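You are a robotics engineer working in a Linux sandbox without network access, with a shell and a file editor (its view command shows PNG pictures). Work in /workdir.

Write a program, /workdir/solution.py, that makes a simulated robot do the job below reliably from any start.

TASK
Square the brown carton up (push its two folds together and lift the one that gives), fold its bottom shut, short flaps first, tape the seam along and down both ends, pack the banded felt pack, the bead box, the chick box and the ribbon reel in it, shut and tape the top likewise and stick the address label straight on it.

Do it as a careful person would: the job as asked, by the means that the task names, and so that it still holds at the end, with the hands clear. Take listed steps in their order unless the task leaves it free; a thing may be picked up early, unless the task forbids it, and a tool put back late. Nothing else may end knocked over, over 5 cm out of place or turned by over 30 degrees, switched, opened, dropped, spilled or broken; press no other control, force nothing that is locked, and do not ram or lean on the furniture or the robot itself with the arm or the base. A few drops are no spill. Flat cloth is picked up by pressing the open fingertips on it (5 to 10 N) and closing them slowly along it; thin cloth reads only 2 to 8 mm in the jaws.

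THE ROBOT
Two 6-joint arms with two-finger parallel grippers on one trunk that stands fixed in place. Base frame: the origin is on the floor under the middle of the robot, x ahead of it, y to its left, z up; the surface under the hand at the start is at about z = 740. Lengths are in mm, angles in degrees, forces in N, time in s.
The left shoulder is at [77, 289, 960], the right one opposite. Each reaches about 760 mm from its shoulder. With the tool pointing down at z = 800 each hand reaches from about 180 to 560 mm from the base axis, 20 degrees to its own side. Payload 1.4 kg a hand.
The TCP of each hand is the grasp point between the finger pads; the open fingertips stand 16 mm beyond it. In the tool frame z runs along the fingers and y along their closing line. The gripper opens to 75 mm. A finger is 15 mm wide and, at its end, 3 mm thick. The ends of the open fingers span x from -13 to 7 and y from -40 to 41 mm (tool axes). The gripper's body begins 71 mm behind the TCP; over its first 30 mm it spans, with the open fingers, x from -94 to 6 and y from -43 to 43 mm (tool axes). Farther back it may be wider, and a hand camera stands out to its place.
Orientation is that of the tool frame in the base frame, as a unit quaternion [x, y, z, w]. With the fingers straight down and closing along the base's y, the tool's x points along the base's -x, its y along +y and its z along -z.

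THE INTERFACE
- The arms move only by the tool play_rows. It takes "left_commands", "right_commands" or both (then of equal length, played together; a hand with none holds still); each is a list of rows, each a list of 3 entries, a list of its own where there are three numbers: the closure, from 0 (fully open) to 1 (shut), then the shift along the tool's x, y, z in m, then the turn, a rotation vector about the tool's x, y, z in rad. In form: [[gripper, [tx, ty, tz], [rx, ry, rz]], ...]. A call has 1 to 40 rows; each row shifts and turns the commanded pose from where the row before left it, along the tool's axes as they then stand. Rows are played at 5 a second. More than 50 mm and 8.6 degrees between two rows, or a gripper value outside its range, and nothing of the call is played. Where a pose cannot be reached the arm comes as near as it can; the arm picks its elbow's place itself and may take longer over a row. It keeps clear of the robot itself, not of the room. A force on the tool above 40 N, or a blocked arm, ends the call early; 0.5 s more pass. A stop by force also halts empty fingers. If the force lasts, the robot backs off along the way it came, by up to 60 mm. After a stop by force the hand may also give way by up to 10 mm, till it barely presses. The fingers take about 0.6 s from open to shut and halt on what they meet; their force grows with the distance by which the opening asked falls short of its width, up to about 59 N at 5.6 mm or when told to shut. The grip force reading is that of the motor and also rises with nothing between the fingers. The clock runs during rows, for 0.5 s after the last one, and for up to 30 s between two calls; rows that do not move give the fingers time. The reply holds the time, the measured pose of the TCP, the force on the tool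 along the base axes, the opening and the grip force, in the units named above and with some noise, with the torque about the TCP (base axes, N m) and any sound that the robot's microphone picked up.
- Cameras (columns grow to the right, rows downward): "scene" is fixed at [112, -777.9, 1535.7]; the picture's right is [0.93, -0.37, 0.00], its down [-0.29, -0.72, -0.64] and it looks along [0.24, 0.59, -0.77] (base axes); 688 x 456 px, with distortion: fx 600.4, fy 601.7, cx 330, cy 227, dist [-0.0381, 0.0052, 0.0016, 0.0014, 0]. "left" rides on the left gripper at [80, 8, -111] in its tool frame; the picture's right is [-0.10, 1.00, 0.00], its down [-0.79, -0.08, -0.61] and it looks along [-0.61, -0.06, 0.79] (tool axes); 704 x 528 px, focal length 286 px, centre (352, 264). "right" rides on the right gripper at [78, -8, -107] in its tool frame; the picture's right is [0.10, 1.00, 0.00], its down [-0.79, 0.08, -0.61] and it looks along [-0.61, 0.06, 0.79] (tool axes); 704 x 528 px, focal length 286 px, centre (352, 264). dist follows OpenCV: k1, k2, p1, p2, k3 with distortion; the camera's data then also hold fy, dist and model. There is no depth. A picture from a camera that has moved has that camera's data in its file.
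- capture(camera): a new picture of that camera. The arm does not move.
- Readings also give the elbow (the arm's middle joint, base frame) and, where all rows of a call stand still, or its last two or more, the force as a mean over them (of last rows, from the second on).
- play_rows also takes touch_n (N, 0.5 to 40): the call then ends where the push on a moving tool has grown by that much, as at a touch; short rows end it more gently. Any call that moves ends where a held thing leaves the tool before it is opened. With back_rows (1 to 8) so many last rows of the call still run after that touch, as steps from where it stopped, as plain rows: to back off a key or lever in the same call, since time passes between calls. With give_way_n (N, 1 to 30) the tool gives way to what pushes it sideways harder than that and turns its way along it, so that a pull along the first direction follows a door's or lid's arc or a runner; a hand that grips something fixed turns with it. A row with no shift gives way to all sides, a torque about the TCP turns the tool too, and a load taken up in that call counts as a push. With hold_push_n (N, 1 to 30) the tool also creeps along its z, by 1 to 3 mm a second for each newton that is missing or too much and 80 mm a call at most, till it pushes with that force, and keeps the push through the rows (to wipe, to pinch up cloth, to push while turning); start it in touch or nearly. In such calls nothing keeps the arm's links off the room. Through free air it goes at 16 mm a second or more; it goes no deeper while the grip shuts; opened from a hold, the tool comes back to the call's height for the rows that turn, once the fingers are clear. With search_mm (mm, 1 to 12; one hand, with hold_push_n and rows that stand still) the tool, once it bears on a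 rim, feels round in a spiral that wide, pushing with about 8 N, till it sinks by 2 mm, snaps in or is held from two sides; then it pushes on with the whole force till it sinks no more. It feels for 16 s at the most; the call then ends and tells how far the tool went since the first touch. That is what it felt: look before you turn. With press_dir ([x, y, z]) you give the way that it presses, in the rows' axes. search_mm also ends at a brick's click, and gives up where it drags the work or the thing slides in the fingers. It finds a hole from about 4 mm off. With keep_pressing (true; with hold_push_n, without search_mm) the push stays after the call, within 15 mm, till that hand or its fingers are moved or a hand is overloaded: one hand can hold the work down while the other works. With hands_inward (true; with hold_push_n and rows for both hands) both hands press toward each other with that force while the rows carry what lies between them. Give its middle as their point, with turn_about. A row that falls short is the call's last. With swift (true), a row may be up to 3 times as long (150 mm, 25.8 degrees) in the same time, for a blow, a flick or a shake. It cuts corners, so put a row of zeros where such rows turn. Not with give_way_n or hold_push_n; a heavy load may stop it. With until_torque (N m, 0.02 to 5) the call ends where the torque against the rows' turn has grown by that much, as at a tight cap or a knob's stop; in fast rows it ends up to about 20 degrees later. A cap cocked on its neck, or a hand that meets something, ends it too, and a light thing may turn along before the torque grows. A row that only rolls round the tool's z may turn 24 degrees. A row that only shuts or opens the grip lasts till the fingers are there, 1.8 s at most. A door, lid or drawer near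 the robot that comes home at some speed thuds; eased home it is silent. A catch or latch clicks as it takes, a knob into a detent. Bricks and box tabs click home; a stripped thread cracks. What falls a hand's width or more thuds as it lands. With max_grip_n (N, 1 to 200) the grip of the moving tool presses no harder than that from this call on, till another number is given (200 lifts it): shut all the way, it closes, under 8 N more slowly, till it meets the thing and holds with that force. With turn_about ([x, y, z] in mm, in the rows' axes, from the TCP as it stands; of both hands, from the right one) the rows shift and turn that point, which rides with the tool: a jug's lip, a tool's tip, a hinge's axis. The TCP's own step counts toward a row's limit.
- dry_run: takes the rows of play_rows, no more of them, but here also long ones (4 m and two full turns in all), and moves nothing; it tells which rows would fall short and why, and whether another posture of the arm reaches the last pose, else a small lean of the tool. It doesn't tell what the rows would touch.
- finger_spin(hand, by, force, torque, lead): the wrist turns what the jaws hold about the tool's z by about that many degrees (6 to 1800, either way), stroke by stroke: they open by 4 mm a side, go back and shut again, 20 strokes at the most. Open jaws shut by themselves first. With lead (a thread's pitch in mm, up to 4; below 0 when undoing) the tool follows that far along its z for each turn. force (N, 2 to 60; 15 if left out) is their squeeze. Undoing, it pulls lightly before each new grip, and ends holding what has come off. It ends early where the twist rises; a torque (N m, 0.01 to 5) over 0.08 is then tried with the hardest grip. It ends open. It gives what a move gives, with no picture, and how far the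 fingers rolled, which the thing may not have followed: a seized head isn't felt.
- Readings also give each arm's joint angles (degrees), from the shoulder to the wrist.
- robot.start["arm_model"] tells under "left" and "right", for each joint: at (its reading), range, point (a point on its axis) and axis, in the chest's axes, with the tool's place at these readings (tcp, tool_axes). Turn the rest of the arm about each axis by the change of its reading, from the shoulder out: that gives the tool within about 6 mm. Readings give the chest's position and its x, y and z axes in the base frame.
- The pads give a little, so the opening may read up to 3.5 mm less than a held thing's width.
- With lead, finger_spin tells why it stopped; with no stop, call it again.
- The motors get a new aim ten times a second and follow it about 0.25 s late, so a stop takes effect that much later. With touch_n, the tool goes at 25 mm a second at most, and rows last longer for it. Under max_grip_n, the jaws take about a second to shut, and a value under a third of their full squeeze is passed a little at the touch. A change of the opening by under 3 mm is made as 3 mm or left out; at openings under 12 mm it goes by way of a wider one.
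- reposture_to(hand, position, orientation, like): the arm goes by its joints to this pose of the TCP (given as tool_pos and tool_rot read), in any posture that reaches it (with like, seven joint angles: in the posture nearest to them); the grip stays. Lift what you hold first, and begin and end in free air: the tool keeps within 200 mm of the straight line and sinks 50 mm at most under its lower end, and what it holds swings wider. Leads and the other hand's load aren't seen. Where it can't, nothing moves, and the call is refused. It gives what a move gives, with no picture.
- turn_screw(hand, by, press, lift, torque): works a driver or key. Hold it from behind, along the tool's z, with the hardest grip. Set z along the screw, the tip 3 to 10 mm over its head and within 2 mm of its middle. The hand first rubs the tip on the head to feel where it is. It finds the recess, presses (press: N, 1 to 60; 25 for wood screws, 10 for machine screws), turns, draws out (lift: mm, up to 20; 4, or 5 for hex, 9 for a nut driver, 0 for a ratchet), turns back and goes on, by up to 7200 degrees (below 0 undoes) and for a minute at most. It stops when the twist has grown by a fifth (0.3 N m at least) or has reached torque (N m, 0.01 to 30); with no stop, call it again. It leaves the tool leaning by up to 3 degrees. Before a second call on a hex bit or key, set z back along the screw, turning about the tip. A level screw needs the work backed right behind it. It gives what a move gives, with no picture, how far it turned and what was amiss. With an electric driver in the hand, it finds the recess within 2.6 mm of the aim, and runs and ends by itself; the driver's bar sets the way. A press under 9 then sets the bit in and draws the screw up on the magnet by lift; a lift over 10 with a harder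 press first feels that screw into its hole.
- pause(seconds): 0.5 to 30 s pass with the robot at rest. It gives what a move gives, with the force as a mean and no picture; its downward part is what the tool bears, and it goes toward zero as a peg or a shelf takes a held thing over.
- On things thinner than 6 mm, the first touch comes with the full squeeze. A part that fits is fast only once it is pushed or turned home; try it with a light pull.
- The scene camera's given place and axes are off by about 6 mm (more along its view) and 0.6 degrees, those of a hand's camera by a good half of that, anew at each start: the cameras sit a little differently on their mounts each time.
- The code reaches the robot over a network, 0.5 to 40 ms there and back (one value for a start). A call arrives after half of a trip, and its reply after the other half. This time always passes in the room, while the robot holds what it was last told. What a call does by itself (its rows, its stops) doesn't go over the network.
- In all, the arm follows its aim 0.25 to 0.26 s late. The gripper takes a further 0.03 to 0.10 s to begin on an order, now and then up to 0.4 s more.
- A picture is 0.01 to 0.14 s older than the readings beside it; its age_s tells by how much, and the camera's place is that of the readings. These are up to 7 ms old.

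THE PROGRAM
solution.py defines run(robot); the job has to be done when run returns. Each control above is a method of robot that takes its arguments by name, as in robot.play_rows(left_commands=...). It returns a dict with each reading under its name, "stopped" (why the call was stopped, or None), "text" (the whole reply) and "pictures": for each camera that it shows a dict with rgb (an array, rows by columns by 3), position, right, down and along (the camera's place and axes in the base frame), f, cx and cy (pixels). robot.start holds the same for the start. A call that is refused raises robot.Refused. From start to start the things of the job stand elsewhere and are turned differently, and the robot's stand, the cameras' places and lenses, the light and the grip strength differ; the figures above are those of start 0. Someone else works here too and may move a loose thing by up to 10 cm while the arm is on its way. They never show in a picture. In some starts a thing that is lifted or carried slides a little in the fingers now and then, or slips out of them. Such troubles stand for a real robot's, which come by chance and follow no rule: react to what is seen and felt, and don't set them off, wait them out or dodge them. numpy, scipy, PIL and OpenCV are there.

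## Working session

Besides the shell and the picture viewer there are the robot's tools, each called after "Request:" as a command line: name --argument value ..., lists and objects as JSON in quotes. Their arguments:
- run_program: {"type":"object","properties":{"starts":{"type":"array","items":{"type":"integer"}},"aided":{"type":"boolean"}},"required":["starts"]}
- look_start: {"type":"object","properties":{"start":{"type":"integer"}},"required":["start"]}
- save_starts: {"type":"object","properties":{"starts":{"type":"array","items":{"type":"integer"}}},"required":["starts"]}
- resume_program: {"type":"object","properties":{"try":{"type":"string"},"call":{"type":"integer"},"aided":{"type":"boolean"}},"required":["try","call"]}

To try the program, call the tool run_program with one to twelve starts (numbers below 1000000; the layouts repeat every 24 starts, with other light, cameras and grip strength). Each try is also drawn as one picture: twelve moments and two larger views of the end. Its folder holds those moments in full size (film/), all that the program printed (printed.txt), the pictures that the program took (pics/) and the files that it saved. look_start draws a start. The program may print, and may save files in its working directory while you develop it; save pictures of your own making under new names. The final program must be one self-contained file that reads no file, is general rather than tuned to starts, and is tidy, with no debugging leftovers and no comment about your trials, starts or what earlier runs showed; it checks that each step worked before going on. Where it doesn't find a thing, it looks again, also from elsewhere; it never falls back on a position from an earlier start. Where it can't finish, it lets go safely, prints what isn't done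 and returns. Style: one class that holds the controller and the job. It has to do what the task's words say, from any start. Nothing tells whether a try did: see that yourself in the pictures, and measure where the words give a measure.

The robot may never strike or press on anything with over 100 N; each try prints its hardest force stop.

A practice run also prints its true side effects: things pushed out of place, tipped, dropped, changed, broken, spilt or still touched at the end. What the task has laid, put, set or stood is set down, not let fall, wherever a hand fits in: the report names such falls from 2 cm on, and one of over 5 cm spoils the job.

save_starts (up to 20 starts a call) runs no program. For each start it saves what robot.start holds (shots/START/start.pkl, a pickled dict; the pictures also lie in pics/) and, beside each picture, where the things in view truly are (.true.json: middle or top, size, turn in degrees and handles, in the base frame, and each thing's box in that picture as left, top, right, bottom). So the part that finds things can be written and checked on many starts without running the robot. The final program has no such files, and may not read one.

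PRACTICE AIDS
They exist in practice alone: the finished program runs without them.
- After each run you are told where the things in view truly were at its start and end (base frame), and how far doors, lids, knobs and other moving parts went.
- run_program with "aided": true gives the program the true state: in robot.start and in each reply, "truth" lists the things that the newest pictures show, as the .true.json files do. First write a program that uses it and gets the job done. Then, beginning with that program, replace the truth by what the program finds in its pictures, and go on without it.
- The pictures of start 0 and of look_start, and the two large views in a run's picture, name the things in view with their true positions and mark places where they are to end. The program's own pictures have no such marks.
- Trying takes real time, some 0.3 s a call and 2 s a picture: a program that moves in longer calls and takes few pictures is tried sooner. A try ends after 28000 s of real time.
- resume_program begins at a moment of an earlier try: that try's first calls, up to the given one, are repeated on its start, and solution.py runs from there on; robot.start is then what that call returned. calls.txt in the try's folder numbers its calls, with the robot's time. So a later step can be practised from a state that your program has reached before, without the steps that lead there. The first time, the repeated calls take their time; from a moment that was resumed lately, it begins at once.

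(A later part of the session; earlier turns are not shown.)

```bash
cd /workdir && cat src/60_fold.py && cat drv_all.py && cat x3.py
```

```text
    # ------------------------------------------------------------------ folding the flaps

    def approach_flaps(self, what, knots, opening, touching=True):
        """Bring both hands to the start of ways whose knots a function gives for each of them."""
        self.bring(self.work, WORK_AZIMUTH)
        return self.approach("carton", lambda: self.plan_both(what, {
            hand: dict(knots=knots(hand), point=TIP, opening=opening, touching=touching) for hand in SIDE}))

    def see_flaps(self, upper):
        self.expect(self.box, upper, self.bends[5:], self.bends[0])
        return self.locate("carton")

    def fold_short(self):
        """Both hands hook the short flaps and draw them in against each other, so that the carton stays put.

        A skew carton is pushed near its sharp corners, which squares it as the flaps go in.
        """
        steps = ((-12, 0, 45), (-12, 0, 0), (0, 1, 0), (12, 2, 0), (28, 4, 0), (45, 4.5, 0), (62, 4.5, 0),
                 (80, 4.5, 0), (94, 4.5, 0), (70, 1, 0), (42, 0, 0), (38, 0, 30))

        def knots(hand):
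            blocks = self.surroundings("carton") + open_carton(self.box, {"far": -3, "near": -3})
            return [hook_knot(self.box, hand, deg, 55, force, blocks, 30, 0.9 * self.bends[0], rise) for deg, force, rise in steps]

        ways = self.approach_flaps("fold the short flaps", knots, 30)
        self.track(ways, range(1, 9), gain=0.5, most=9)
        self.call("pause", seconds=2)
        self.follow(ways, range(9, len(steps)), mm=15)
        self.see_flaps((48, 48, 0, 0))

    def crease_short(self):
        """Each hand pinches a short flap far down toward its wall, so that it stays level when it springs back."""
        wide, narrow = 66, 26
        steps = ((-52, 0), (-25, 0.5), (0, 3), (14, 4.5), (26, 4.5), (40, 4.5))

        def knots(hand):
            blocks = self.surroundings("carton") + open_carton(self.box, {"far": 0, "near": 0})[2:]
            return [pinch_knot(self.box, hand, (narrow - CARD) / 2, *step, blocks) for step in steps]

        ways = self.approach_flaps("crease the short flaps", knots, wide, touching=False)
        trim = self.track(ways, range(1, 5))
        trim = self.track(ways, [5, 5], trim, opening=narrow)
        short = max(self.pose(hand, point=TIP)[0][2] - self.pose(hand, way["q"][5], TIP)[0][2] for hand, way in ways.items())
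        self.call("pause", seconds=22)
        self.track(ways, [4], trim, opening=wide)
        self.follow(ways, [2, 1, 0], mm=15)
        if short > 15:
            raise Trouble("a short flap didn't go down")
        self.see_flaps((90, 90, 0, 0))

    def fold_long(self):
        """Both hands push the long flaps down together and hold them till they have taken a set."""
        steps = ((-22, 56, 0), (-6, 56, 0), (5, 55, 2), (13, 55, 4), (21, 55, 5.5), (30, 55, 5.5), (40, 55, 5.5),
                 (50, 55, 5.5), (62, 54, 5.5), (75, 53, 5.5), (88, 50, 6), (62, 57, 0), (35, 61, 0), (10, 70, 0))

        def knots(hand):
            name, others = {"left": "far", "right": "near"}[hand], self.surroundings("carton")
            return [fold_knot(self.box, name, deg, radius - min(4 * self.attempt, 10) * (force > 0), force,
                              others + open_carton(self.box, dict(zip(FLAPS, (90, 90, max(deg, 0), max(deg, 0))))))
                    for deg, radius, force in steps]

        ways = self.approach_flaps("fold the long flaps", knots, 0)
        self.track(ways, range(1, 11))
        self.call("pause", seconds=15)
        self.follow(ways, range(11, len(steps)), mm=15)
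        self.see_flaps((90, 90, 47, 47))
import sys; sys.path.insert(0,'/workdir')
from x3 import *
@guarded
def run(robot):
    g=Dev(robot,None,at=1) if robot else Blind(1); go(g)
from dev import *
def rep(g,W):
    for h,w in W.items():
        R=g.pose(h,w['q'])[1]; print('  ',h,'cost %.1f'%w['cost'],'margin %.0f'%margin(w['aims']).min(),'z',f2(R[0,:,2]),f2(R[-1,:,2]),'x',f2(R[0,:,0]),f2(R[-1,:,0]),'steps',f0(angle_between(R[1:],R[:-1])))
def errs(g,W,k): return ' '.join(f0(g.pose(h,None,TIP)[0]-g.pose(h,W[h]['q'][k],TIP)[0])+f1(g.push(h,TIP)) for h in W)
def stand(x,y,az,z=864): return A(x,y,z),frame(Z,-heading(az))
def carry(g,start,goal,roll,ends,fine=True):
    t=time.time(); W=g.plan_carry(start,goal,roll,ends); rep(g,W); print('plan %.1f s'%(time.time()-t))
    g.arrive(W,g.surroundings()+[whole_carton(start,ends)]); n=len(W['left']['q'])
    for ks in ([[1,2]]+[[k] for k in range(3,n-2)]+[[n-2,n-1]] if fine else [list(range(1,n))]):
        g.follow(W,ks,mm=10,deg=3.5); c,B=g.true_box(); print(*[f0(B.T@(g.pose(h,None,TIP)[0]-c)) for h in SIDE],errs(g,W,ks[-1]),end=''); g.show()
def why(g,hand,knots,point,opening,beside=None,touching=False,rigid=False):
    "which knots have no pose, and the best margins"
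    able=True
    for i,k in enumerate(knots):
        q=g.solve(hand,k['place'],k['axes'],point).reshape(-1,6); room=np.minimum(margin(q),margin(g.loaded(hand,q,k.get('force',0*Z),point))); room=np.where(np.isfinite(k.get('dislike',0)+room),room,-99)
        ok=room>1.5; gap=np.full(len(q),-99.); ag=gap.copy()
        if ok.any():
            gap[ok]=g.clearance(hand,q[ok],k['blocks'],opening,touching)
            if beside is not None: ag[ok]=g.arms_gap(hand,q[ok],beside['q'][i] if isinstance(beside,dict) else beside,opening)
        fin=(gap>0)&((ag>ARMS_APART) if beside is not None else True); able=able&fin if rigid else fin
        print('   knot',i,'reach',ok.sum(),'free',(gap>0).sum(),'apart',fin.sum(),'rigid',able.sum(),'margin %.0f gap %.0f arms %.0f'%(room.max(),gap.max(),ag[gap>0].max() if (gap>0).any() else -99),f0(q[room.argmax()]))
def explain(g):
    "make plan print why it fails"
    old=g.plan
    def plan(hand,knots,point,opening,beside=None,rigid=False,touching=False):
        w=old(hand,knots,point,opening,beside,rigid,touching)
        if w is None: print(' no way',hand); why(g,hand,knots,point,opening,beside,touching,rigid)
        return w
    g.plan=plan
def fold(g,box,names,steps,others,mock=False,fine=True,watch=30,w=30,along={},back=True):
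    "steps: (deg, r, force, rise)"
    K={h:[hook_knot(box,names[h],d,r,f,g.surroundings()+open_carton(box,others),w,along.get(h,0),up) for d,r,f,up in steps] for h in names}
    t=time.time(); W=g.plan_both('fold',{h:dict(knots=K[h],point=TIP,opening=w,touching=True) for h in SIDE}) if len(names)==2 else {h:g.plan_one(h,'fold',K[h],TIP,w,touching=True) for h in names}
    W={h:W[h] for h in SIDE if h in W}; rep(g,W); print('plan %.1f s'%(time.time()-t))
    g.arrive(W,g.surroundings()+open_carton(box,{**{n:0 for n in FLAPS},**others})); n=len(steps)
    for ks in ([[k] for k in range(1,n)] if fine else [list(range(1,n))]):
        g.follow(W,ks); k=ks[-1]; print(steps[k][0],errs(g,W,k),end=''); c,B=g.show()
        if not mock and (np.linalg.norm(c-box[0])>watch or abs(B[:,0]@box[1][:,1])>.25): return False
    return True
SHORT={'left':'left','right':'right'}; LONG={'left':'far','right':'near'}
def press(g,box,names,steps,others,mock=False,watch=30,w=0):
    "steps: (deg, r, force)"
    K={h:[fold_knot(box,names[h],d,r,f,g.surroundings()+open_carton(box,{**others,**{n:max(d,0) for n in names.values()}})) for d,r,f in steps] for h in names}
    t=time.time(); W=g.plan_both('fold',{h:dict(knots=K[h],point=TIP,opening=w,touching=True) for h in SIDE})
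    W={h:W[h] for h in SIDE if h in W}; rep(g,W); print('plan %.1f s'%(time.time()-t))
    g.arrive(W,g.surroundings()+open_carton(box,{**{n:0 for n in FLAPS},**others})); n=len(steps)
    for k in g.track(W,range(1,n)):
        print(steps[k][0],errs(g,W,k),end=''); c,B=g.show()
        if not mock and (np.linalg.norm(c-box[0])>watch or abs(B[:,0]@box[1][:,1])>.25): return None
    return W
def look(g,hand,target,dist=260,name=None,dirs=None,blocks=None):
    cam=A(80,0,-111); view=apply(ATTITUDES,unit(A(-.12,0,1)))
    w=g.plan_one(hand,'look',[dict(place=target-dist*view,axes=ATTITUDES,blocks=blocks or g.surroundings(),dislike=0 if dirs is None else 30*(1-view@unit(dirs)))],cam,g.opening[hand])
    g.travel({hand:w['q'][0]},blocks=blocks); return g.snap(hand,name)
def cross(b): return upright(b[0],b[1][:,[1,0,2]])
def lie(g,name=None,crosswise=False):
    "truth of a lying carton in lying() axes"
    c,B=g.show(name); z=B[:,2]*np.sign(B[0,2]); y=B[:,0 if crosswise else 1]; y=-y*np.sign(y[2]); return c,np.column_stack([np.cross(y,z),y,z])
def loud(g):
    old=g.arrive
    def arrive(W,*a):
        if all('cost' in w for w in W.values()): rep(g,W)
        old(W,*a)
    g.arrive=arrive
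def inspect(g,name='i'):
    "dev: pictures of both ends and the top of the carton"
    c,B=g.box; x=B[:,0]; I=[]
    for hand,t,d,dist in(('right',c+x*113,-x-.75*Z,210),('left',c-x*113,x-.9*Z,200),('left',c+48*Z,-Z-.1*Y,230)):
        try:
            g.park(OTHER[hand]); I.append(look(g,hand,t,dist,None,d)['rgb'][...,::-1])
        except Trouble as e: print('inspect',e)
    if INRUN and I: cv2.imwrite(name+'.png',np.hstack(I))
def log_roll(g,hook=None):
    old=g.roll
    def roll(lane,along,height,tilt,*a,**k):
        if hook: hook(old,lane,along,height,tilt,a,k)
        m=old(lane,along,height,tilt,*a,**k); c,B=lane['box']; p=g.pose('right',None,g.gun_in_hand[0])[0]
        g.say('%4d %3d %3d'%(along,height,tilt),'at',f1(B.T@(p-c)),'F',f1(lane['force']),'sh',f0(lane['shift']),g.reading['heard']); return m
    g.roll=roll
```

```bash
cd /workdir && cat src/10_geometry.py src/20_carton.py src/25_gun.py src/27_goods.py
```

```text
"""Square up a flat carton, tape its bottom, pack it, tape its top and label it.

Lengths are in mm, angles in degrees and forces in N, all in the base frame.
"""
import re
from contextlib import suppress
from itertools import chain, islice

import cv2
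import numpy as np
from scipy.spatial.transform import Rotation

X, Y, Z = np.eye(3)
TABLE = 740.0
SIDE = {"left": 1, "right": -1}
OTHER = {"left": "right", "right": "left"}

# The arms: link lengths, joint ranges and joint stiffness (N m per rad).
UPPER_ARM, FOREARM, ELBOW_BEND, WRIST = 264.0, 252.2, 13.76, 73.9
WRIST_TO_TCP = np.array([44.0, 0.0, 166.4])
LOWEST = np.array([-148.0, -88.0, 31.0, -88.0, 2.0, -118.0])
HIGHEST = np.array([173.0, 118.0, 175.0, 88.0, 178.0, 118.0])
STIFFNESS = np.array([80.0, 80.0, 80.0, 10.0, 10.0, 10.0])
FLEX = np.array([(0, 0.75, 0, 0, 0, 0), (0, 0.45, 0.95, 0, 0, 0), (0, 0.14, 0.3, 0.5, 0, 0), (0, 0, 0, 0, -0.45, 0),
                 (0, -0.7, -0.1, 0, 0, 0)])
PARKED = np.array([-20.0, -10.0, 100.0, 60.0, 90.0, 0.0])
STROKE = 75.0
ARMS_APART = 30.0
NO_LOAD = np.zeros((0, 4))
ATTEMPTS = 5

# The hand as balls: a finger in rows of (z, x from, x to, radius), the rest as (x, y, z, radius).
FINGER_ROWS = ((14, -6, 5, 2), (4, -17, 3, 3.5), (-8, -27, 2, 5), (-22, -38, 0, 7), (-37, -56, -3, 10),
               (-56, -81, -6, 13.5))
HAND_BALLS = ([(x, y, -90, 22) for x in (-74, -44, -14) for y in (-25, 25)]
              + [(-44, 0, z, 33) for z in (-120, -145, -166)]
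              + [(x, 0, -119, 10) for x in (5, 25, 45, 62)] + [(88, 0, -119, 24)])

# The carton: half the distances between its creases, its card and its flaps.
HALF_LENGTH, HALF_WIDTH, HALF_HEIGHT, SHORT_CREASE = 110.0, 75.0, 48.0, 44.9
CARD, FLAP = 3.5, 76.0


class Trouble(Exception):
    """A step of the job can't be done."""


class NoWay(Trouble):
    """The arms can't get at something."""


def vec(*values):
    return np.array(values, float)


def unit(v):
    v = np.asarray(v, float)
    return v / np.linalg.norm(v, axis=-1, keepdims=True)


def sin(deg):
    return np.sin(np.radians(deg))


def cos(deg):
    return np.cos(np.radians(deg))


def arctan(y, x):
    return np.degrees(np.arctan2(y, x))


def times(amount, direction):
    """Amounts of any shape, each along a direction."""
    return np.asarray(amount, float)[..., None] * direction


def apply(matrix, v):
    return (matrix @ np.asarray(v, float)[..., None])[..., 0]


def turn(axis, deg):
    """Rotation matrices about an axis; both arguments broadcast."""
    cross = np.cross(np.eye(3), unit(axis)[..., None, :])
    deg = np.asarray(deg, float)[..., None, None]
    return np.eye(3) + sin(deg) * cross + (1 - cos(deg)) * (cross @ cross)


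def frame(z, x):
    """Axes, as columns, with the given z and an x as near as may be to the given one."""
    z, x = np.broadcast_arrays(unit(z), np.asarray(x, float))
    x = unit(x - z * (x * z).sum(-1, keepdims=True))
    return np.stack([x, np.cross(z, x), z], -1)


def heading(deg):
    return times(cos(deg), X) + times(sin(deg), Y)


def angle_between(a, b):
    return np.degrees(np.arccos(np.clip(((a * b).sum((-1, -2)) - 1) / 2, -1, 1)))


def combinations(*choices):
    """Every combination of the choices."""
    return [a.ravel() for a in np.meshgrid(*[np.asarray(c, float) for c in choices], indexing="ij")]


def first_way(planner, options):
    """What a planner gives for the first option for which it finds a way."""
    for option in options[:-1]:
        with suppress(NoWay):
            return planner(option)
    return planner(options[-1])


def blend(knots, at):
    """Rows on the polygon through the knots, at fractional knot numbers."""
    knots = np.asarray(knots, float)
    low = np.clip(np.floor(at).astype(int), 0, max(len(knots) - 2, 0))
    share = (at - low).reshape(-1, *[1] * (knots.ndim - 1))
    return knots[low] * (1 - share) + knots[np.minimum(low + 1, len(knots) - 1)] * share


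def forward(hand, q):
    """The TCP, the tool's axes, the arm's joints and the wrist link's axes, as the motors reckon them."""
    side = SIDE[hand]
    q = np.moveaxis(np.asarray(q, float), -1, 0)
    swing = turn(Z, -side * q[0])
    points = [vec(60, 300 * side, 960) + 20 * swing[..., 0]]
    for length, lean in ((UPPER_ARM, q[1]), (FOREARM, q[1] + q[2] - ELBOW_BEND), (WRIST, q[1] + q[2] + q[3])):
        points.append(points[-1] + length * (times(sin(lean), swing[..., 0]) + times(cos(lean), Z)))
    link = swing @ turn(Y, q[1] + q[2] + q[3])
    axes = link @ turn(X, side * (90 - q[4])) @ turn(Z, -side * q[5])
    return points[-1] + axes @ WRIST_TO_TCP, axes, points, link


def inverse(hand, position, axes):
    """The joint angles for a pose of the TCP; out of reach, the elbow is straight."""
    side = SIDE[hand]
    wrist = position - axes @ WRIST_TO_TCP - vec(60, 300 * side, 960)
    swing = arctan(wrist[..., 1], wrist[..., 0])
    local = turn(Z, -swing) @ axes
    pitch = (arctan(local[..., 0, 2], local[..., 2, 2]) + 60) % 360 - 60
    yaw = np.degrees(np.arcsin(np.clip(-local[..., 1, 2], -1, 1)))
    rest = turn(X, -yaw) @ turn(Y, -pitch) @ local
    out = np.hypot(wrist[..., 0], wrist[..., 1]) - 20 - WRIST * sin(pitch)
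    up = wrist[..., 2] - WRIST * cos(pitch)
    span = np.hypot(out, up)
    bend = np.degrees(np.arccos(np.clip((span ** 2 - UPPER_ARM ** 2 - FOREARM ** 2) / (2 * UPPER_ARM * FOREARM), -1, 1)))
    lean = arctan(out, up) - arctan(FOREARM * sin(bend), UPPER_ARM + FOREARM * cos(bend))
    q = [-side * swing, lean, bend + ELBOW_BEND, pitch - lean - bend - ELBOW_BEND, 90 - side * yaw,
         -side * arctan(rest[..., 1, 0], rest[..., 0, 0])]
    return np.stack(q, -1)


def offsets(q, error):
    """By how much the links stand off the readings of their joints, through an arm's errors and its weight."""
    q = np.asarray(q, float)
    leans = np.cumsum(q[..., 1:4], -1) - ELBOW_BEND * Y
    return error[:6] + np.concatenate([sin(leans), cos(leans[..., 2:]) * cos(q[..., 4:5]), np.ones_like(q[..., :1])], -1) @ FLEX


def margin(q):
    """How far the joints are from the ends of their ranges."""
    return np.minimum(q - LOWEST, HIGHEST - q).min(-1)


def attitudes(step=13, most=105):
    """Tool axes spread evenly over all that point down or lean by up to the given angle."""
    ways = [times(sin(tilt), heading(np.linspace(0, 360, 1 + int(360 * sin(tilt) / step), endpoint=False))) - cos(tilt) * Z
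            for tilt in np.arange(0, most, step)]
    upright = frame(np.vstack(ways), vec(0.01, 0.003, 1))
    return (upright[:, None] @ turn(Z, np.arange(0, 360, 15))).reshape(-1, 3, 3)


def hand_balls(opening):
    """Balls (x, y, z, radius) that fill the hand, in tool axes."""
    fingers = [(x, side * (opening / 2 + r), z, r) for z, first, last, r in FINGER_ROWS for side in (1, -1)
               for x in np.linspace(first, last, 2 + int((last - first) / (1.5 * r + 9)))]
    return np.array(fingers + HAND_BALLS, float)


def block_gaps(centres, blocks):
    """The distance of each point from the nearest block; a block is (centre, axes, half size)."""
    middle, axes, half = (np.array(part, np.float32) for part in zip(*blocks))
    columns = axes.transpose(1, 2, 0).reshape(3, -1)
    local = centres.astype(np.float32) @ columns - np.einsum("mi,mij->jm", middle, axes).ravel()
    beyond = np.abs(local).reshape(*local.shape[:-1], 3, len(half)) - half.T
    outside = np.sqrt((np.maximum(beyond, 0) ** 2).sum(-2))
    return (outside + np.minimum(beyond.max(-2), 0)).min(-1)


def ball_gaps(balls, others):
    """The least distance between two sets of balls, each (centres, radii)."""
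    (a, radii), (b, other_radii) = balls, others
    squares = (a * a).sum(-1)[..., :, None] + (b * b).sum(-1)[..., None, :] - 2 * a @ np.swapaxes(b, -1, -2)
    return (np.sqrt(np.maximum(squares, 0)) - radii[:, None] - other_radii).min((-1, -2))



TIP = vec(-0.5, 0, 16)
ATTITUDES = attitudes()
OUTSIDE = vec(HALF_LENGTH + CARD, HALF_WIDTH + CARD, HALF_HEIGHT)
GAUGE_LEAN = 24.0
GAUGE = {hand: fold / sin(GAUGE_LEAN) - 6 for hand, fold in (("left", 4.0), ("right", 9.2))}
GAUGE_TIP = {hand: vec(-3, -SIDE[hand] * (GAUGE[hand] / 2 + 3), 16) for hand in SIDE}
CROSSWISE = OUTSIDE[[1, 0, 2]]
OPEN, SHUT = (0, 0, 0, 0), (90, 90, 90, 90)

# Where the arms work best: on the flat carton, on its bottom, on its top, and as they pack it.
FLAT_PLACE, SLIDE = vec(400, -130, -90), 65.0
WORK, TOP_WORK, WORK_AZIMUTH, PACKING = vec(425, -100), vec(445, -100), 141.0, vec(410, -265, 170)
LAG = vec(11, -9)  # by so much a carton that hangs from its flap trails the hand
TOP_ARMS = [vec(x, y, 0) for x, y in ((90, 22), (90, -22))]
DRAG_ARMS = [vec(x, y, 0) for x, y in ((160, 0), (155, 95), (155, -95), (85, 100), (85, -100))]
FLAPS = {"right": (0, 1), "left": (0, -1), "far": (1, 1), "near": (1, -1)}


def upright(centre, axes):
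    """The pose of a standing carton, with z up and x along its seam to the right."""
    return centre, frame(Z, axes[:, 0] * np.sign(axes[:, 0] @ (X - Y)))


def crosswise(box):
    """The same pose, with x across the seam."""
    return box[0], box[1] @ turn(Z, -90)


def crease(box, name):
    """The middle of an upper flap's crease, the way out of its wall and its half length."""
    (centre, axes), (axis, sign) = box, FLAPS[name]
    out = sign * axes[:, axis]
    return (centre + out * (OUTSIDE[axis] - CARD / 2) + Z * (SHORT_CREASE, HALF_HEIGHT)[axis], out,
            (HALF_WIDTH, HALF_LENGTH)[axis])


def on_flap(box, name, deg, radius, along=0.0, off=CARD / 2):
    """A point on the outside of an upper flap that is folded in by an angle, and the flap's normal."""
    middle, out, _ = crease(box, name)
    normal = cos(deg) * out + sin(deg) * Z
    return middle + radius * (cos(deg) * Z - sin(deg) * out) + off * normal + along * np.cross(Z, out), normal


def open_carton(box, folds):
    """Blocks for the walls of a standing carton and for those upper flaps whose angles are given."""
    blocks = []
    for name in FLAPS:
        middle, out, half = crease(box, name)
        blocks.append((vec(*middle[:2], (middle[2] + TABLE) / 2), frame(Z, out), vec(CARD / 2, half, (middle[2] - TABLE) / 2)))
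        if name in folds:
            point, normal = on_flap(box, name, folds[name], FLAP / 2, off=0)
            blocks.append((point, frame(unit(point - middle), normal), vec(CARD / 2, half, FLAP / 2)))
    return blocks


def whole_carton(box, ends, size=OUTSIDE):
    """One block round a carton whose flaps stand out by so much at its two ends."""
    (centre, axes), (below, above) = box, ends
    return centre + axes[:, 2] * (above - below) / 2, axes, size + Z * (above + below) / 2


def tube(box, hinge, ends, size):
    """Blocks for a carton whose flaps stand out at its ends, without the flap at the hinge."""
    (centre, axes), out = box, -(HALF_HEIGHT + FLAP / 2) * Z
    flaps = [(out + side * (size[0] - CARD / 2) * X, vec(CARD / 2, size[1], FLAP / 2)) for side in (1, -1)]
    flaps += [(out - hinge[1] * Y, vec(size[0], CARD / 2, FLAP / 2))]
    return [(centre + axes @ middle, axes, half) for middle, half in flaps] + [whole_carton(box, (0, ends[1]), size)]


def lowest_point(block):
    return block[0][2] - np.abs(block[1][2]) @ block[2]


def press_knot(point, normal, force, blocks, axes=ATTITUDES):
    """A knot at which the shut fingertips push on a face; they hold best with their ends or narrow sides."""
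    local = apply(np.swapaxes(axes, -1, -2), normal)
    dislike = (1 + local[..., 2]) / 2 + 4 * np.maximum(np.abs(local[..., 1]) - 0.3, 0)
    return dict(place=point + times(np.abs(local) @ vec(7.5, 3, 0), normal), axes=axes, force=-force * normal,
                blocks=blocks, dislike=np.where(local[..., 2] > 0.15, np.inf, dislike))


def hook_knot(box, name, deg, radius, force, blocks, opening, along=0.0, rise=0.0):
    """A knot at which the jaws straddle a flap's edge and the outer finger's pad pushes the flap."""
    point, normal = on_flap(box, name, deg, radius, along)
    out = crease(box, name)[1]
    tilt, lean, swivel, side = combinations(range(-40, 51, 8), range(-60, 61, 10), (-20, -10, 0, 10, 20), (1, -1))
    across = np.cross(Z, out)
    fingers = times(cos(lean), -times(cos(tilt), Z) - times(sin(tilt), out)) + times(sin(lean), across)
    axes = frame(fingers, times(side, across)) @ turn(Z, swivel)
    inward = axes[:, :, 1] * -np.sign(axes[:, :, 1] @ out)[:, None]
    local = apply(np.swapaxes(axes, 1, 2), normal)
    place = point + rise * Z + inward * opening / 2 + times(7.5 * np.abs(local[:, 0]), normal)
    slant = tilt + max(deg, 0)
    dislike = (swivel / 20) ** 2 + (lean / 60) ** 2 + (np.maximum(slant - 100, 0) / 25) ** 2
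    return dict(place=place, axes=axes, force=-force * normal, blocks=blocks,
                dislike=np.where((slant >= 0) & (slant < 145), dislike, np.inf))


def fold_knot(box, name, deg, radius, force, blocks):
    """A knot at which the shut fingertips push a flap from above, and a little toward its crease, lest they slip off its edge."""
    axes = ATTITUDES[ATTITUDES[:, 2, 2] < -cos(55)]
    knot = press_knot(*on_flap(box, name, deg, radius), force, blocks, axes)
    inward = sin(deg) * crease(box, name)[1] - cos(deg) * Z
    return {**knot, "force": knot["force"] + 0.25 * force * cos(deg) * inward, "dislike": 5 * (1 + axes[:, 2, 2])}


def pinch_knot(box, name, inward, depth, force, blocks):
    """A knot at which the jaws straddle an end wall and its folded flap, off the middle, where the hand has room."""
    middle, out, _ = crease(box, name)
    tilts = (0,) if depth >= 0 else (-16, -8, 0, 8, 16)
    tilt, lean, side, along = combinations(tilts, (-16, -8, 0, 8, 16), (1, -1), (5, 15, 25, 35))
    across = times(side, np.cross(Z, out))
    fingers = times(sin(lean), across) + times(sin(tilt), out) - times(cos(lean) * cos(tilt), Z)
    return dict(place=middle - inward * out - depth * Z + times(along, across), force=-force * Z, blocks=blocks,
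                axes=frame(fingers, across), dislike=(np.abs(lean) + np.abs(tilt)) / 20)


def standing(place, azimuth, height):
    """The pose of a carton that stands with its z down and its x to the right at this azimuth."""
    along = -heading(azimuth)
    return vec(*place, TABLE + height), np.column_stack([along, np.cross(-Z, along), -Z])


def lying(place, azimuth, size=OUTSIDE):
    """The pose of a carton on its side, with its z away from the robot."""
    along = -heading(azimuth)
    return vec(*place, TABLE + size[1]), np.column_stack([along, -Z, np.cross(Z, along)])


# The tape gun, in axes that start at its roller: x to its nose, y to the side of its roll, z up as it lies.
ROLLER, GUN_HEIGHT, GUN_WEIGHT = 12.0, 29.0, 3.3
ON_WALL, ON_TOP = OUTSIDE[0] + ROLLER, HALF_HEIGHT + CARD / 2 + ROLLER
ROLL, GUN_MASS, GUN_GIVE = vec(-102, 58, 0), vec(-120, 60, -10), vec(1.1, 0, 0.3)
GUN_BALLS = np.array([(0, 0, z, ROLLER) for z in (-14, 0, 14)]
                     + [(ROLL[0] + 39 * cos(a), ROLL[1] + 39 * sin(a), z, 14) for a in range(0, 360, 30) for z in (-12, 12)]
                     + [(x, 32, 0, 16) for x in (-175, -210, -245, -280)]
                     + [(x, y, -26, 3) for x, y in ((-25, 0), (-55, 3), (-90, 5), (-125, 12), (-160, 15), (-25, 25), (-160, 70))])
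TAPING_GRIP = vec(-178, 32, -7), frame(vec(sin(15), 0, -cos(15)), X)


def gun_blocks(gun):
    origin, axes = gun
    return {**{f"gun roll {number}": block for number, block in enumerate(disc(origin + axes @ ROLL, 53, GUN_HEIGHT))},
            "gun nose": (origin + axes @ vec(-72, 22, 0), axes, vec(86, 36, GUN_HEIGHT)),
            "gun handle": (origin + axes @ vec(-228, 32, 0), axes, vec(68, 10, 16))}


def lying_gun(place):
    return vec(*place[:2], TABLE + GUN_HEIGHT), turn(Z, place[2])


def rolling(tilt):
    """The axes of the gun as it rolls along x; at no tilt its nose points down."""
    nose, side = vec(sin(tilt), 0, -cos(tilt)), vec(-cos(tilt), 0, -sin(tilt))
    return np.column_stack([nose, side, np.cross(nose, side)])


def hold_knot(box, height, force, blocks):
    """A knot at which the open fingertips press both long flaps down."""
    centre, axes = box
    tilt, side, swivel = combinations(range(-50, 51, 10), (1, -1), (-20, 0, 20))
    tool = turn(Z, swivel) @ frame(times(sin(tilt), axes[:, 0]) - times(cos(tilt), Z), times(side, axes[:, 0]))
    return dict(place=centre + times(HALF_HEIGHT + CARD / 2 + height + 7.5 * np.abs(tool[:, 2, 0]), Z), axes=tool,
                force=-force * Z, blocks=blocks, dislike=(tilt / 40) ** 2 + (swivel / 20) ** 2)


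# The goods: half their sizes, and for each its side of the carton, how far out it lies and what it lies on.
GOODS = {"felt pack": vec(55.5, 26.5, 13), "bead box": vec(35, 22.5, 14), "chick box": vec(42.5, 20, 17.5),
         "ribbon reel": vec(27, 27, 12)}
STOWAGE = {"felt pack": (1, 31, None), "bead box": (1, 35, "felt pack"), "chick box": (-1, 37, None),
           "ribbon reel": (-1, 33, "chick box")}
FLOOR, MOST_LEAN, STORE = 7.0, 52, vec(370, 130)
DOWN = frame(-Z, X)


def filled(half):
    """Balls (x, y, z, radius) that fill a flat block."""
    reach = half[:2] - half[2]
    x, y = combinations(np.linspace(-reach[0], reach[0], 4), (-reach[1], reach[1]))
    return np.column_stack([x, y, 0 * x, 0 * x + half[2]])


def spins(half):
    """The turns after which a thing lies as before."""
    return np.arange(0, 360, 15 if half[0] == half[1] else 180)


# The label: how far the fingertips reach on to it, how much its free part droops, and its place on the carton.
PINCH, DROOP, LABEL_SPOT = 14.0, 13.0, vec(0, -28, HALF_HEIGHT + CARD / 2)
LABEL_BALLS = np.array([(x, y, z, 22) for x in (-25, 25) for y, z in ((0, 40), (-12, 95), (12, 95))], float)


def label_knot(label, grips, pitch, place, blocks):
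    """A knot at which the fingertips hold the label by its faces, at a place in its level axes; the jaws slope down."""
    centre, axes = label
    return dict(place=centre + apply(axes, place), axes=axes @ turn(X, -pitch) @ grips, blocks=blocks)
```

```bash
cd /workdir && cat src/30_control.py
```

```text
class Packer:
    """The controller of both arms, and the job."""

    def __init__(self, robot):
        self.robot = robot
        self.reading = robot.start
        self.random = np.random.default_rng(0)
        self.calibration = {hand: np.zeros(15) for hand in SIDE}
        self.error = dict(self.calibration)
        self.white, self.places = {}, {}
        self.box = self.bends = self.corner = self.work = self.gun_home = self.gun_in_hand = self.gun_sight = self.way_back = None
        self.last_seen, self.lost, self.attempt, self.cramped = (None, None), [], 0, False
        self.aim = {hand: self.angles(hand) for hand in SIDE}
        self.sag = {hand: np.zeros(6) for hand in SIDE}
        self.opening = {hand: STROKE for hand in SIDE}
        self.held = dict.fromkeys(SIDE)
        self.load = dict.fromkeys(SIDE, NO_LOAD)
        self.blocks = {"table": (vec(500, 0, TABLE - 100), np.eye(3), vec(900, 1200, 100)),
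                       "beam": (vec(50, 0, 820), np.eye(3), vec(115, 495, 55)), "mast": (vec(-20, 0, 1200), np.eye(3), vec(45, 45, 340))}

    # ------------------------------------------------------------------ kinematics

    def angles(self, hand):
        """The arm's joint angles as they read now."""
        axes = Rotation.from_quat(self.reading[hand + "_tool_rot"]).as_matrix()
        fine = inverse(hand, np.array(self.reading[hand + "_tool_pos"], float), axes)
        coarse = np.delete(np.array(self.reading[hand + "_joint angles"], float), 2)
        return fine if np.abs(fine - coarse).max() < 1 else coarse

    def pose(self, hand, q=None, point=(0, 0, 0)):
        """Where a point of the tool truly is, and the tool's axes, at these joint readings or now."""
        q = self.angles(hand) if q is None else q
        position, axes = forward(hand, q + offsets(q, self.error[hand]))[:2]
        return position + self.error[hand][6:9] + apply(axes, point), axes

    def solve(self, hand, place, axes, point=(0, 0, 0)):
        """Joint readings that bring a point of the tool to a place."""
        position = place - apply(axes, point) - self.error[hand][6:9]
        q = inverse(hand, position, np.broadcast_to(axes, position.shape + (3,)))
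        return q - offsets(q - self.error[hand][:6], self.error[hand])

    def jacobian(self, hand, q, point):
        """The point's motion (m) for a radian of each joint, one joint a row."""
        position, axes, (shoulder, elbow, wrist, neck), link = forward(hand, q + offsets(q, self.error[hand]))
        place, side, across = position + apply(axes, point), SIDE[hand], link[..., 1]
        joints = ((-side * Z, vec(60, 300 * side, 0)), (across, shoulder), (across, elbow), (across, wrist),
                  (-side * link[..., 0], neck), (-side * axes[..., 2], neck))
        return np.stack([np.cross(axis, place - origin) for axis, origin in joints], -2) / 1000

    def loaded(self, hand, q, force, point):
        """The aim at which the soft arm stands at q while the point pushes with the force."""
        return q + np.degrees(apply(self.jacobian(hand, q, point), force) / STIFFNESS)

    def push(self, hand, point):
        """The force with which a point of the tool pushes, from how far the joints have given way."""
        q = self.angles(hand)
        weight = 1 / vec(6, 6, 6, 1, 1, 1)
        torque = STIFFNESS * np.radians(self.aim[hand] - self.sag[hand] - q)
        return np.linalg.lstsq(weight[:, None] * self.jacobian(hand, q, point), weight * torque, rcond=None)[0]

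    # ------------------------------------------------------------------ planning

    def balls(self, hand, q, opening=None):
        """Centres and radii of the balls that fill the hand, its load and the arm."""
        position, axes, (shoulder, elbow, wrist, neck), link = forward(hand, q + offsets(q, self.error[hand]))
        local = np.vstack([hand_balls(self.opening[hand] if opening is None else opening), self.load[hand]])
        arm = [neck + link @ vec(-63, 0, 0), neck + link @ vec(-55, 0, -45), wrist]
        arm += [wrist + (elbow - wrist) * share for share in (0.2, 0.4, 0.6, 0.8, 1)]
        arm += [elbow + (shoulder - elbow) * share for share in (0.25, 0.5)]
        centres = np.concatenate([position[..., None, :] + local[:, :3] @ np.swapaxes(axes, -1, -2),
                                  np.stack(arm, -2)], -2)
        return centres + self.error[hand][6:9], np.r_[local[:, 3], 36, 32, 42, [38] * 5, 40, 40]

    def clearance(self, hand, q, blocks, opening=None, touching=False):
        """The least gap to the blocks and to the robot; if the fingertips touch, the load may, and less counts as much near them.

        The robot keeps its hands off its beam as if they were open.
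        """
        centres, radii = self.balls(hand, q, opening)
        gaps = block_gaps(centres, blocks) - radii
        if touching:
            behind = 16 - hand_balls(0)[:, 2]
            fingers = gaps[..., :len(behind)]
            fingers[...] = np.where(behind < 5, 25, fingers * np.maximum(50 / behind, 1))
            gaps[..., len(behind):-10] = 25
        elbow, middle = centres[..., -3:-2, :], centres[..., -1:, :]
        upper_arm = elbow + (middle - elbow) * vec(0.8, 1.2, 1.6, 2, 2)[:, None] - times((0, 0, 0, 0, 55), Z)
        tips = self.pose(hand, q[..., None, :], OPEN_TIPS)[0]
        return np.min([gaps.min(-1), block_gaps(tips, [self.blocks["beam"]]).min(-1) - 5,
                       ball_gaps((centres[..., :-8, :], radii[:-8]), (upper_arm, np.full(5, 55)))], 0)

    def arms_gap(self, hand, q, other_q, opening=None, other_opening=None):
        return ball_gaps(self.balls(hand, q, opening), self.balls(OTHER[hand], other_q, other_opening))

    def surroundings(self, *without):
        return [block for name, block in self.blocks.items() if not name.startswith(without)]

    def forget(self, *names):
        self.blocks = {name: block for name, block in self.blocks.items() if not name.startswith(names)}

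    def plan(self, hand, knots, point, opening, beside=None, rigid=False, touching=False):
        """The best way through knots, each of which offers many poses for a point of the tool.

        A knot is a dict of place, axes, blocks and, if need be, force and dislike. A rigid way takes the same one
        of the poses at every knot. The other arm stands at beside, or goes through it knot by knot.
        """
        found = []
        for knot in knots:
            q = self.solve(hand, knot["place"], knot["axes"], point).reshape(-1, 6)
            room = np.minimum(margin(q), margin(self.loaded(hand, q, knot.get("force", 0 * Z), point)))
            found.append((q, np.where(room > 1.5, np.maximum(14 - room, 0) ** 2 / 25 + knot.get("dislike", 0), np.inf)))
        able = np.isfinite(sum(cost for _, cost in found)) if rigid else True
        total, trail = None, []
        for number, (knot, (q, cost)) in enumerate(zip(knots, found)):
            index = np.flatnonzero(able & np.isfinite(cost))
            gap = self.clearance(hand, q[index], knot["blocks"], opening, touching)
            index, cost = index[gap > 0], (cost[index] + np.maximum(22 - gap, 0) ** 3 / 700)[gap > 0]
            if beside is not None:
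                other = beside["q"][number] if isinstance(beside, dict) else beside
                gap = self.arms_gap(hand, q[index], other, opening, beside["opening"] if isinstance(beside, dict) else None)
                index, cost = index[gap > ARMS_APART], (cost + np.maximum(55 - gap, 0) ** 2 / 150)[gap > ARMS_APART]
            if not len(index):
                return None
            before = np.zeros(len(index), int)
            if total is not None:
                last, last_q = trail[-1][:2]
                a, b = q[index], last_q
                step = ((a * a).sum(1)[:, None] + (b * b).sum(1) - 2 * a @ b.T) / 300
                step = np.where(index[:, None] == last, step, np.inf if rigid else step + step ** 2 / 8 + 0.3) + total
                before, cost = step.argmin(1), cost + step.min(1)
            total = cost
            trail.append((index, q[index], before))
            if rigid:
                able = np.isin(np.arange(len(q)), index)
        choice, indices, way = total.argmin(), [], []
        for index, q, before in trail[::-1]:
            indices, way, choice = [index[choice]] + indices, [q[choice]] + way, before[choice]
        force = np.array([knot.get("force", 0 * Z) for knot in knots])
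        return dict(q=np.array(way), aims=self.loaded(hand, np.array(way), force, point), index=indices[0],
                    cost=total.min(), opening=opening)

    def plan_one(self, hand, what, knots, point, opening, **manner):
        way = self.plan(hand, knots, point, opening, self.angles(OTHER[hand]), **manner)
        if way is None:
            raise NoWay(f"the {hand} hand finds no way to {what}")
        return way

    def plan_both(self, what, tasks):
        """Ways for both hands that keep clear of each other; a task holds the arguments of plan."""
        pairs = []
        for hand in SIDE:
            first = self.plan(hand, **tasks[hand])
            second = first and self.plan(OTHER[hand], beside=first, **tasks[OTHER[hand]])
            if second:
                pairs.append({hand: first, OTHER[hand]: second})
        if not pairs:
            raise NoWay(f"the hands find no way to {what}")
        return min(pairs, key=lambda pair: sum(way["cost"] for way in pair.values()))

    def route(self, hand, goal, other_q, blocks, opening):
        """Knots of a way through free air from where the arm is to the goal, or None."""

        def gaps(q):
            return np.minimum(self.clearance(hand, q, blocks, opening), self.arms_gap(hand, q, other_q, opening) - ARMS_APART + 15)

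        def way_out(q):
            position, axes = self.pose(hand, q)
            ends = self.solve(hand, position + 55 * np.vstack([-axes[:, 2], Z, unit(self.random.normal(size=(60, 3)))]), axes)
            room = np.minimum(gaps(q + (ends - q) * vec(0.15, 0.3, 0.5, 1)[:, None, None]), 40).sum(0)
            return ends[np.argmax(np.where(margin(ends) > min(3, margin(q)), room, -np.inf))] if gaps(q) < 28 else q

        def rate(vias):
            knots = np.concatenate([np.broadcast_to(first, (len(vias), 1, 6)), vias, np.broadcast_to(last, (len(vias), 1, 6))], 1)
            legs = np.diff(knots, axis=1)
            gap = gaps(knots[:, :-1, None] + legs[:, :, None] * np.linspace(0, 1, 10, endpoint=False)[:, None])
            length = np.linalg.norm(legs * vec(2, 2, 1.5, 1, 1, 0.7), axis=-1)
            crowding = (np.maximum(35 - gap, 0) ** 2).mean(2) * (length + 3) / 150
            return (length + crowding).sum(1) + 30 * np.maximum(least + 8 - gap.min((1, 2)), 0)

        start = self.angles(hand)
        if gaps(blend([start, goal], np.linspace(0, 1, 60))).min() > min(28, gaps(np.array([start, goal])).min() - 1):
            return np.array([goal])
        first, last = way_out(start), way_out(goal)
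        least = min(10, gaps(np.array([first, last])).min() - 8)
        for attempt in range(6):
            vias = blend([first, last], vec(0.25, 0.5, 0.75))
            for spread in (22 + 8 * attempt, 20, 14, 14, 9, 9, 6, 6, 4):
                noise = self.random.normal(size=(32, 3, 6)) * 0.6 + self.random.normal(size=(32, 1, 6)) * 0.8
                noise *= self.random.random((32, 3, 1)) * (self.random.random((32, 1, 6)) < 0.7)
                trials = np.clip(np.vstack([[vias], vias + spread * noise]), LOWEST + 5, HIGHEST - 5)
                vias = trials[rate(trials).argmin()]
            knots = np.vstack([first, vias, last])
            if gaps(blend(knots, np.linspace(0, 4, 150))).min() > least:
                return np.vstack([knots, goal])
        return None

    # ------------------------------------------------------------------ moving

    def call(self, name, **arguments):
        reply = getattr(self.robot, name)(**arguments)
        self.reading = {**self.reading, "heard": None, **reply}
        return reply

    def play(self, ways, openings=None, mm=10.0, deg=3.0, **manner):
        """Take the arms' aims through knots, knot by knot together; tells whether they got through."""
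        for hand in ways:
            self.opening[hand] = (openings or {}).get(hand, self.opening[hand])
        knots = {hand: np.vstack([self.aim[hand], way]) for hand, way in ways.items()}
        count = max(len(way) for way in knots.values()) - 1
        fine = np.linspace(0, count, 24 * count + 1)
        effort = np.full(len(fine) - 1, 1e-4)
        for hand, way in knots.items():
            q = blend(way, fine * (len(way) - 1) / count)
            position, axes = forward(hand, q)[:2]
            effort = np.max([effort, np.linalg.norm(np.diff(position, axis=0), axis=1) / mm,
                             angle_between(axes[1:], axes[:-1]) / deg, np.abs(np.diff(q, axis=0)).max(1) / 10], 0)
        effort = np.r_[0, np.cumsum(effort)]
        steps = np.interp(np.linspace(0, effort[-1], int(np.ceil(effort[-1])) + 1), effort, fine)
        first = 0
        while first < len(steps) - 1:
            commands, ends = {}, {}
            for hand, way in knots.items():
                q = np.vstack([self.aim[hand], blend(way, steps[first + 1:first + 41] * (len(way) - 1) / count)])
                commands[hand + "_commands"], ends[hand] = self.rows(hand, q), q[-1]
            reading = self.call("play_rows", **commands, **manner)
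            if not reading["stopped"] and not any("out of reach" in key for key in reading):
                self.aim.update(ends)
                first += 40
                continue
            self.aim.update({hand: self.angles(hand) for hand in ways})
            slip = re.search(r"row (\d+) \((\w+) hand\): the held thing left", reading["stopped"] or "")
            if not slip or self.held.get(slip.group(2)):
                if slip:
                    name = self.lose(slip.group(2))
                    self.lost += [name] * (name in self.places)
                    raise Trouble(f"the {name} has slipped out of the fingers")
                return False
            first += int(slip.group(1)) - 1
        return True

    def rows(self, hand, q):
        """Rows of play_rows that lead through these joint angles."""
        position, axes = forward(hand, q)[:2]
        back = np.swapaxes(axes[:-1], 1, 2)
        shifts = apply(back, np.diff(position, axis=0)) / 1000
        turns = Rotation.from_matrix(back @ axes[1:]).as_rotvec()
        closure = float(1 - self.opening[hand] / STROKE)
        return [[closure, s.tolist(), t.tolist()] for s, t in zip(shifts, turns)]

    def hold(self, hand, name, grip=None, load=NO_LOAD):
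        """Note what a hand has taken; the grip is the thing's pose in the tool's frame, the load its balls."""
        self.held[hand], self.load[hand] = (name, grip), load
        self.forget(name)

    def lose(self, hand):
        """Note that a hand is empty again and tell what it held, which counts as being where it was till it has been seen."""
        name, _ = self.held[hand] or (None, None)
        self.held[hand], self.load[hand] = None, NO_LOAD
        if name in self.places:
            self.note(name, self.places[name])
        return name

    def let_go(self, hand, opening):
        self.lose(hand)
        self.jaws(hand, opening, max_grip_n=200)

    def jaws(self, hand, opening, **manner):
        """Open or shut the jaws and tell how wide they stand."""
        self.opening[hand] = opening
        row = [float(1 - opening / STROKE), [0, 0, 0], [0, 0, 0]]
        return self.call("play_rows", **{hand + "_commands": [row] * 2}, **manner)[hand + "_grip_width"]

    def travel(self, goals, openings=None, blocks=None, mm=40.0, deg=7.5):
        """Take one arm or both through free air to new joint angles."""
        blocks = blocks or self.surroundings()
        openings = {hand: (openings or {}).get(hand, self.opening[hand]) for hand in goals}
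        widest = {hand: max(openings[hand], self.opening[hand]) for hand in goals}
        for order in (list(goals), list(goals)[::-1])[:len(goals)]:
            places, ways = {hand: self.angles(hand) for hand in SIDE}, {}
            for hand in order:
                ways[hand] = self.route(hand, goals[hand], places[OTHER[hand]], blocks, widest[hand])
                places[hand] = goals[hand]
            if all(way is not None for way in ways.values()):
                break
        else:
            raise NoWay("there is no free way for the arms")
        moves = [{hand: way} for hand, way in ways.items()]
        if len(ways) == 2:
            both = [blend(np.vstack([self.aim[hand], ways[hand]]), np.linspace(0, len(ways[hand]), 40)) for hand in SIDE]
            if self.arms_gap("left", *both, widest["left"], widest["right"]).min() > ARMS_APART:
                moves = [ways]
        for move in moves:
            if not self.play(move, openings, mm, deg):
                raise Trouble("an arm was stopped on its way")

    def lift_off(self, hand, shift):
        position, axes = self.pose(hand)
        self.play({hand: self.solve(hand, position + np.array([10 * Z, shift]), axes) + self.sag[hand]}, mm=15)

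    def draw_back(self, hand):
        """Ease an arm and take it out of what it was at: back along its fingers, then up."""
        position, axes = self.pose(hand)
        way = self.solve(hand, position + np.vstack([0 * Z, 25 * (Z - axes[:, 2]) + times(range(0, 200, 25), Z)]), axes)
        clear = self.clearance(hand, way, self.surroundings()) > 25
        last = np.argmax(np.r_[clear[:-1] | (margin(way[1:]) < 2), True])
        self.play({hand: np.clip(way[:last + 1] + self.sag[hand], LOWEST + 0.3, HIGHEST - 0.3)}, mm=15)

    def park(self, *hands):
        goals = {hand: PARKED for hand in hands if np.abs(self.aim[hand] - PARKED).max() > 2}
        if goals:
            self.travel(goals)

    def arrive(self, ways, blocks=None):
        """Travel to the first knots of planned ways and learn how far the arms sag there."""
        self.travel({hand: way["q"][0] + self.sag[hand] for hand, way in ways.items()},
                    {hand: way["opening"] for hand, way in ways.items()}, blocks)
        for hand in ways:
            self.sag[hand] += 0.7 * (self.aim[hand] - self.angles(hand) - self.sag[hand])

    def best_hand(self, planner):
        """The cheaper of the two hands' ways."""
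        ways = {hand: planner(hand) for hand in SIDE}
        hand = min(SIDE, key=lambda hand: ways[hand]["cost"] if ways[hand] else np.inf)
        return {hand: ways[hand]}

    def begin(self, name, planner):
        ways = planner()
        if not all(ways.values()):
            raise NoWay(f"the hands find no way to the {name}")
        self.park(*[hand for hand in SIDE if hand not in ways and not self.held[hand]])
        self.arrive(ways)
        return ways

    def approach(self, name, planner):
        """Go to the start of ways to a thing and look at it from there; tells the ways for where it is then."""
        ways = self.begin(name, planner)
        for _ in range(4):
            before = self.corners(name)
            if not self.glance(name, ways):
                if "carton" in name:
                    raise Trouble("the carton isn't where it was")
                self.locate(name)
            elif name == "carton":
                return ways
            ways = self.begin(name, planner)
            if np.linalg.norm(self.corners(name) - before, axis=1).max() < 15:
                return ways
        raise Trouble(f"the {name} doesn't stay put")

    def settle(self, hand, q, mm=12.0, deg=4.0):
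        """Go to joint angles and make up once for how far the arm falls short of them."""
        for _ in range(2):
            self.play({hand: [q + self.sag[hand]]}, mm=mm, deg=deg)
            self.sag[hand] = self.sag[hand] + 0.8 * (q - self.angles(hand))

    def follow(self, ways, knots, mm=8.0, deg=3.0, trim=None, opening=None):
        """Go through some knots of planned ways, with their forces."""
        aims = {hand: np.clip(way["aims"][list(knots)] + self.sag[hand] + (trim or {}).get(hand, 0), LOWEST + 0.3, HIGHEST - 0.3)
                for hand, way in ways.items()}
        if not self.play(aims, None if opening is None else dict.fromkeys(ways, opening), mm, deg):
            raise Trouble("an arm was stopped at its work")

    def track(self, ways, knots, trim=None, gain=0.8, most=14.0, **manner):
        """Follow planned ways knot by knot, making up for forces that differ from the planned ones."""
        trim = trim or {hand: np.zeros(6) for hand in ways}
        for number in knots:
            self.follow(ways, [number], trim=trim, **manner)
            for hand, way in ways.items():
                if np.linalg.norm(self.push(hand, TIP)) < most:
                    trim[hand] = trim[hand] + gain * (way["q"][number] - self.angles(hand))
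        return trim
```

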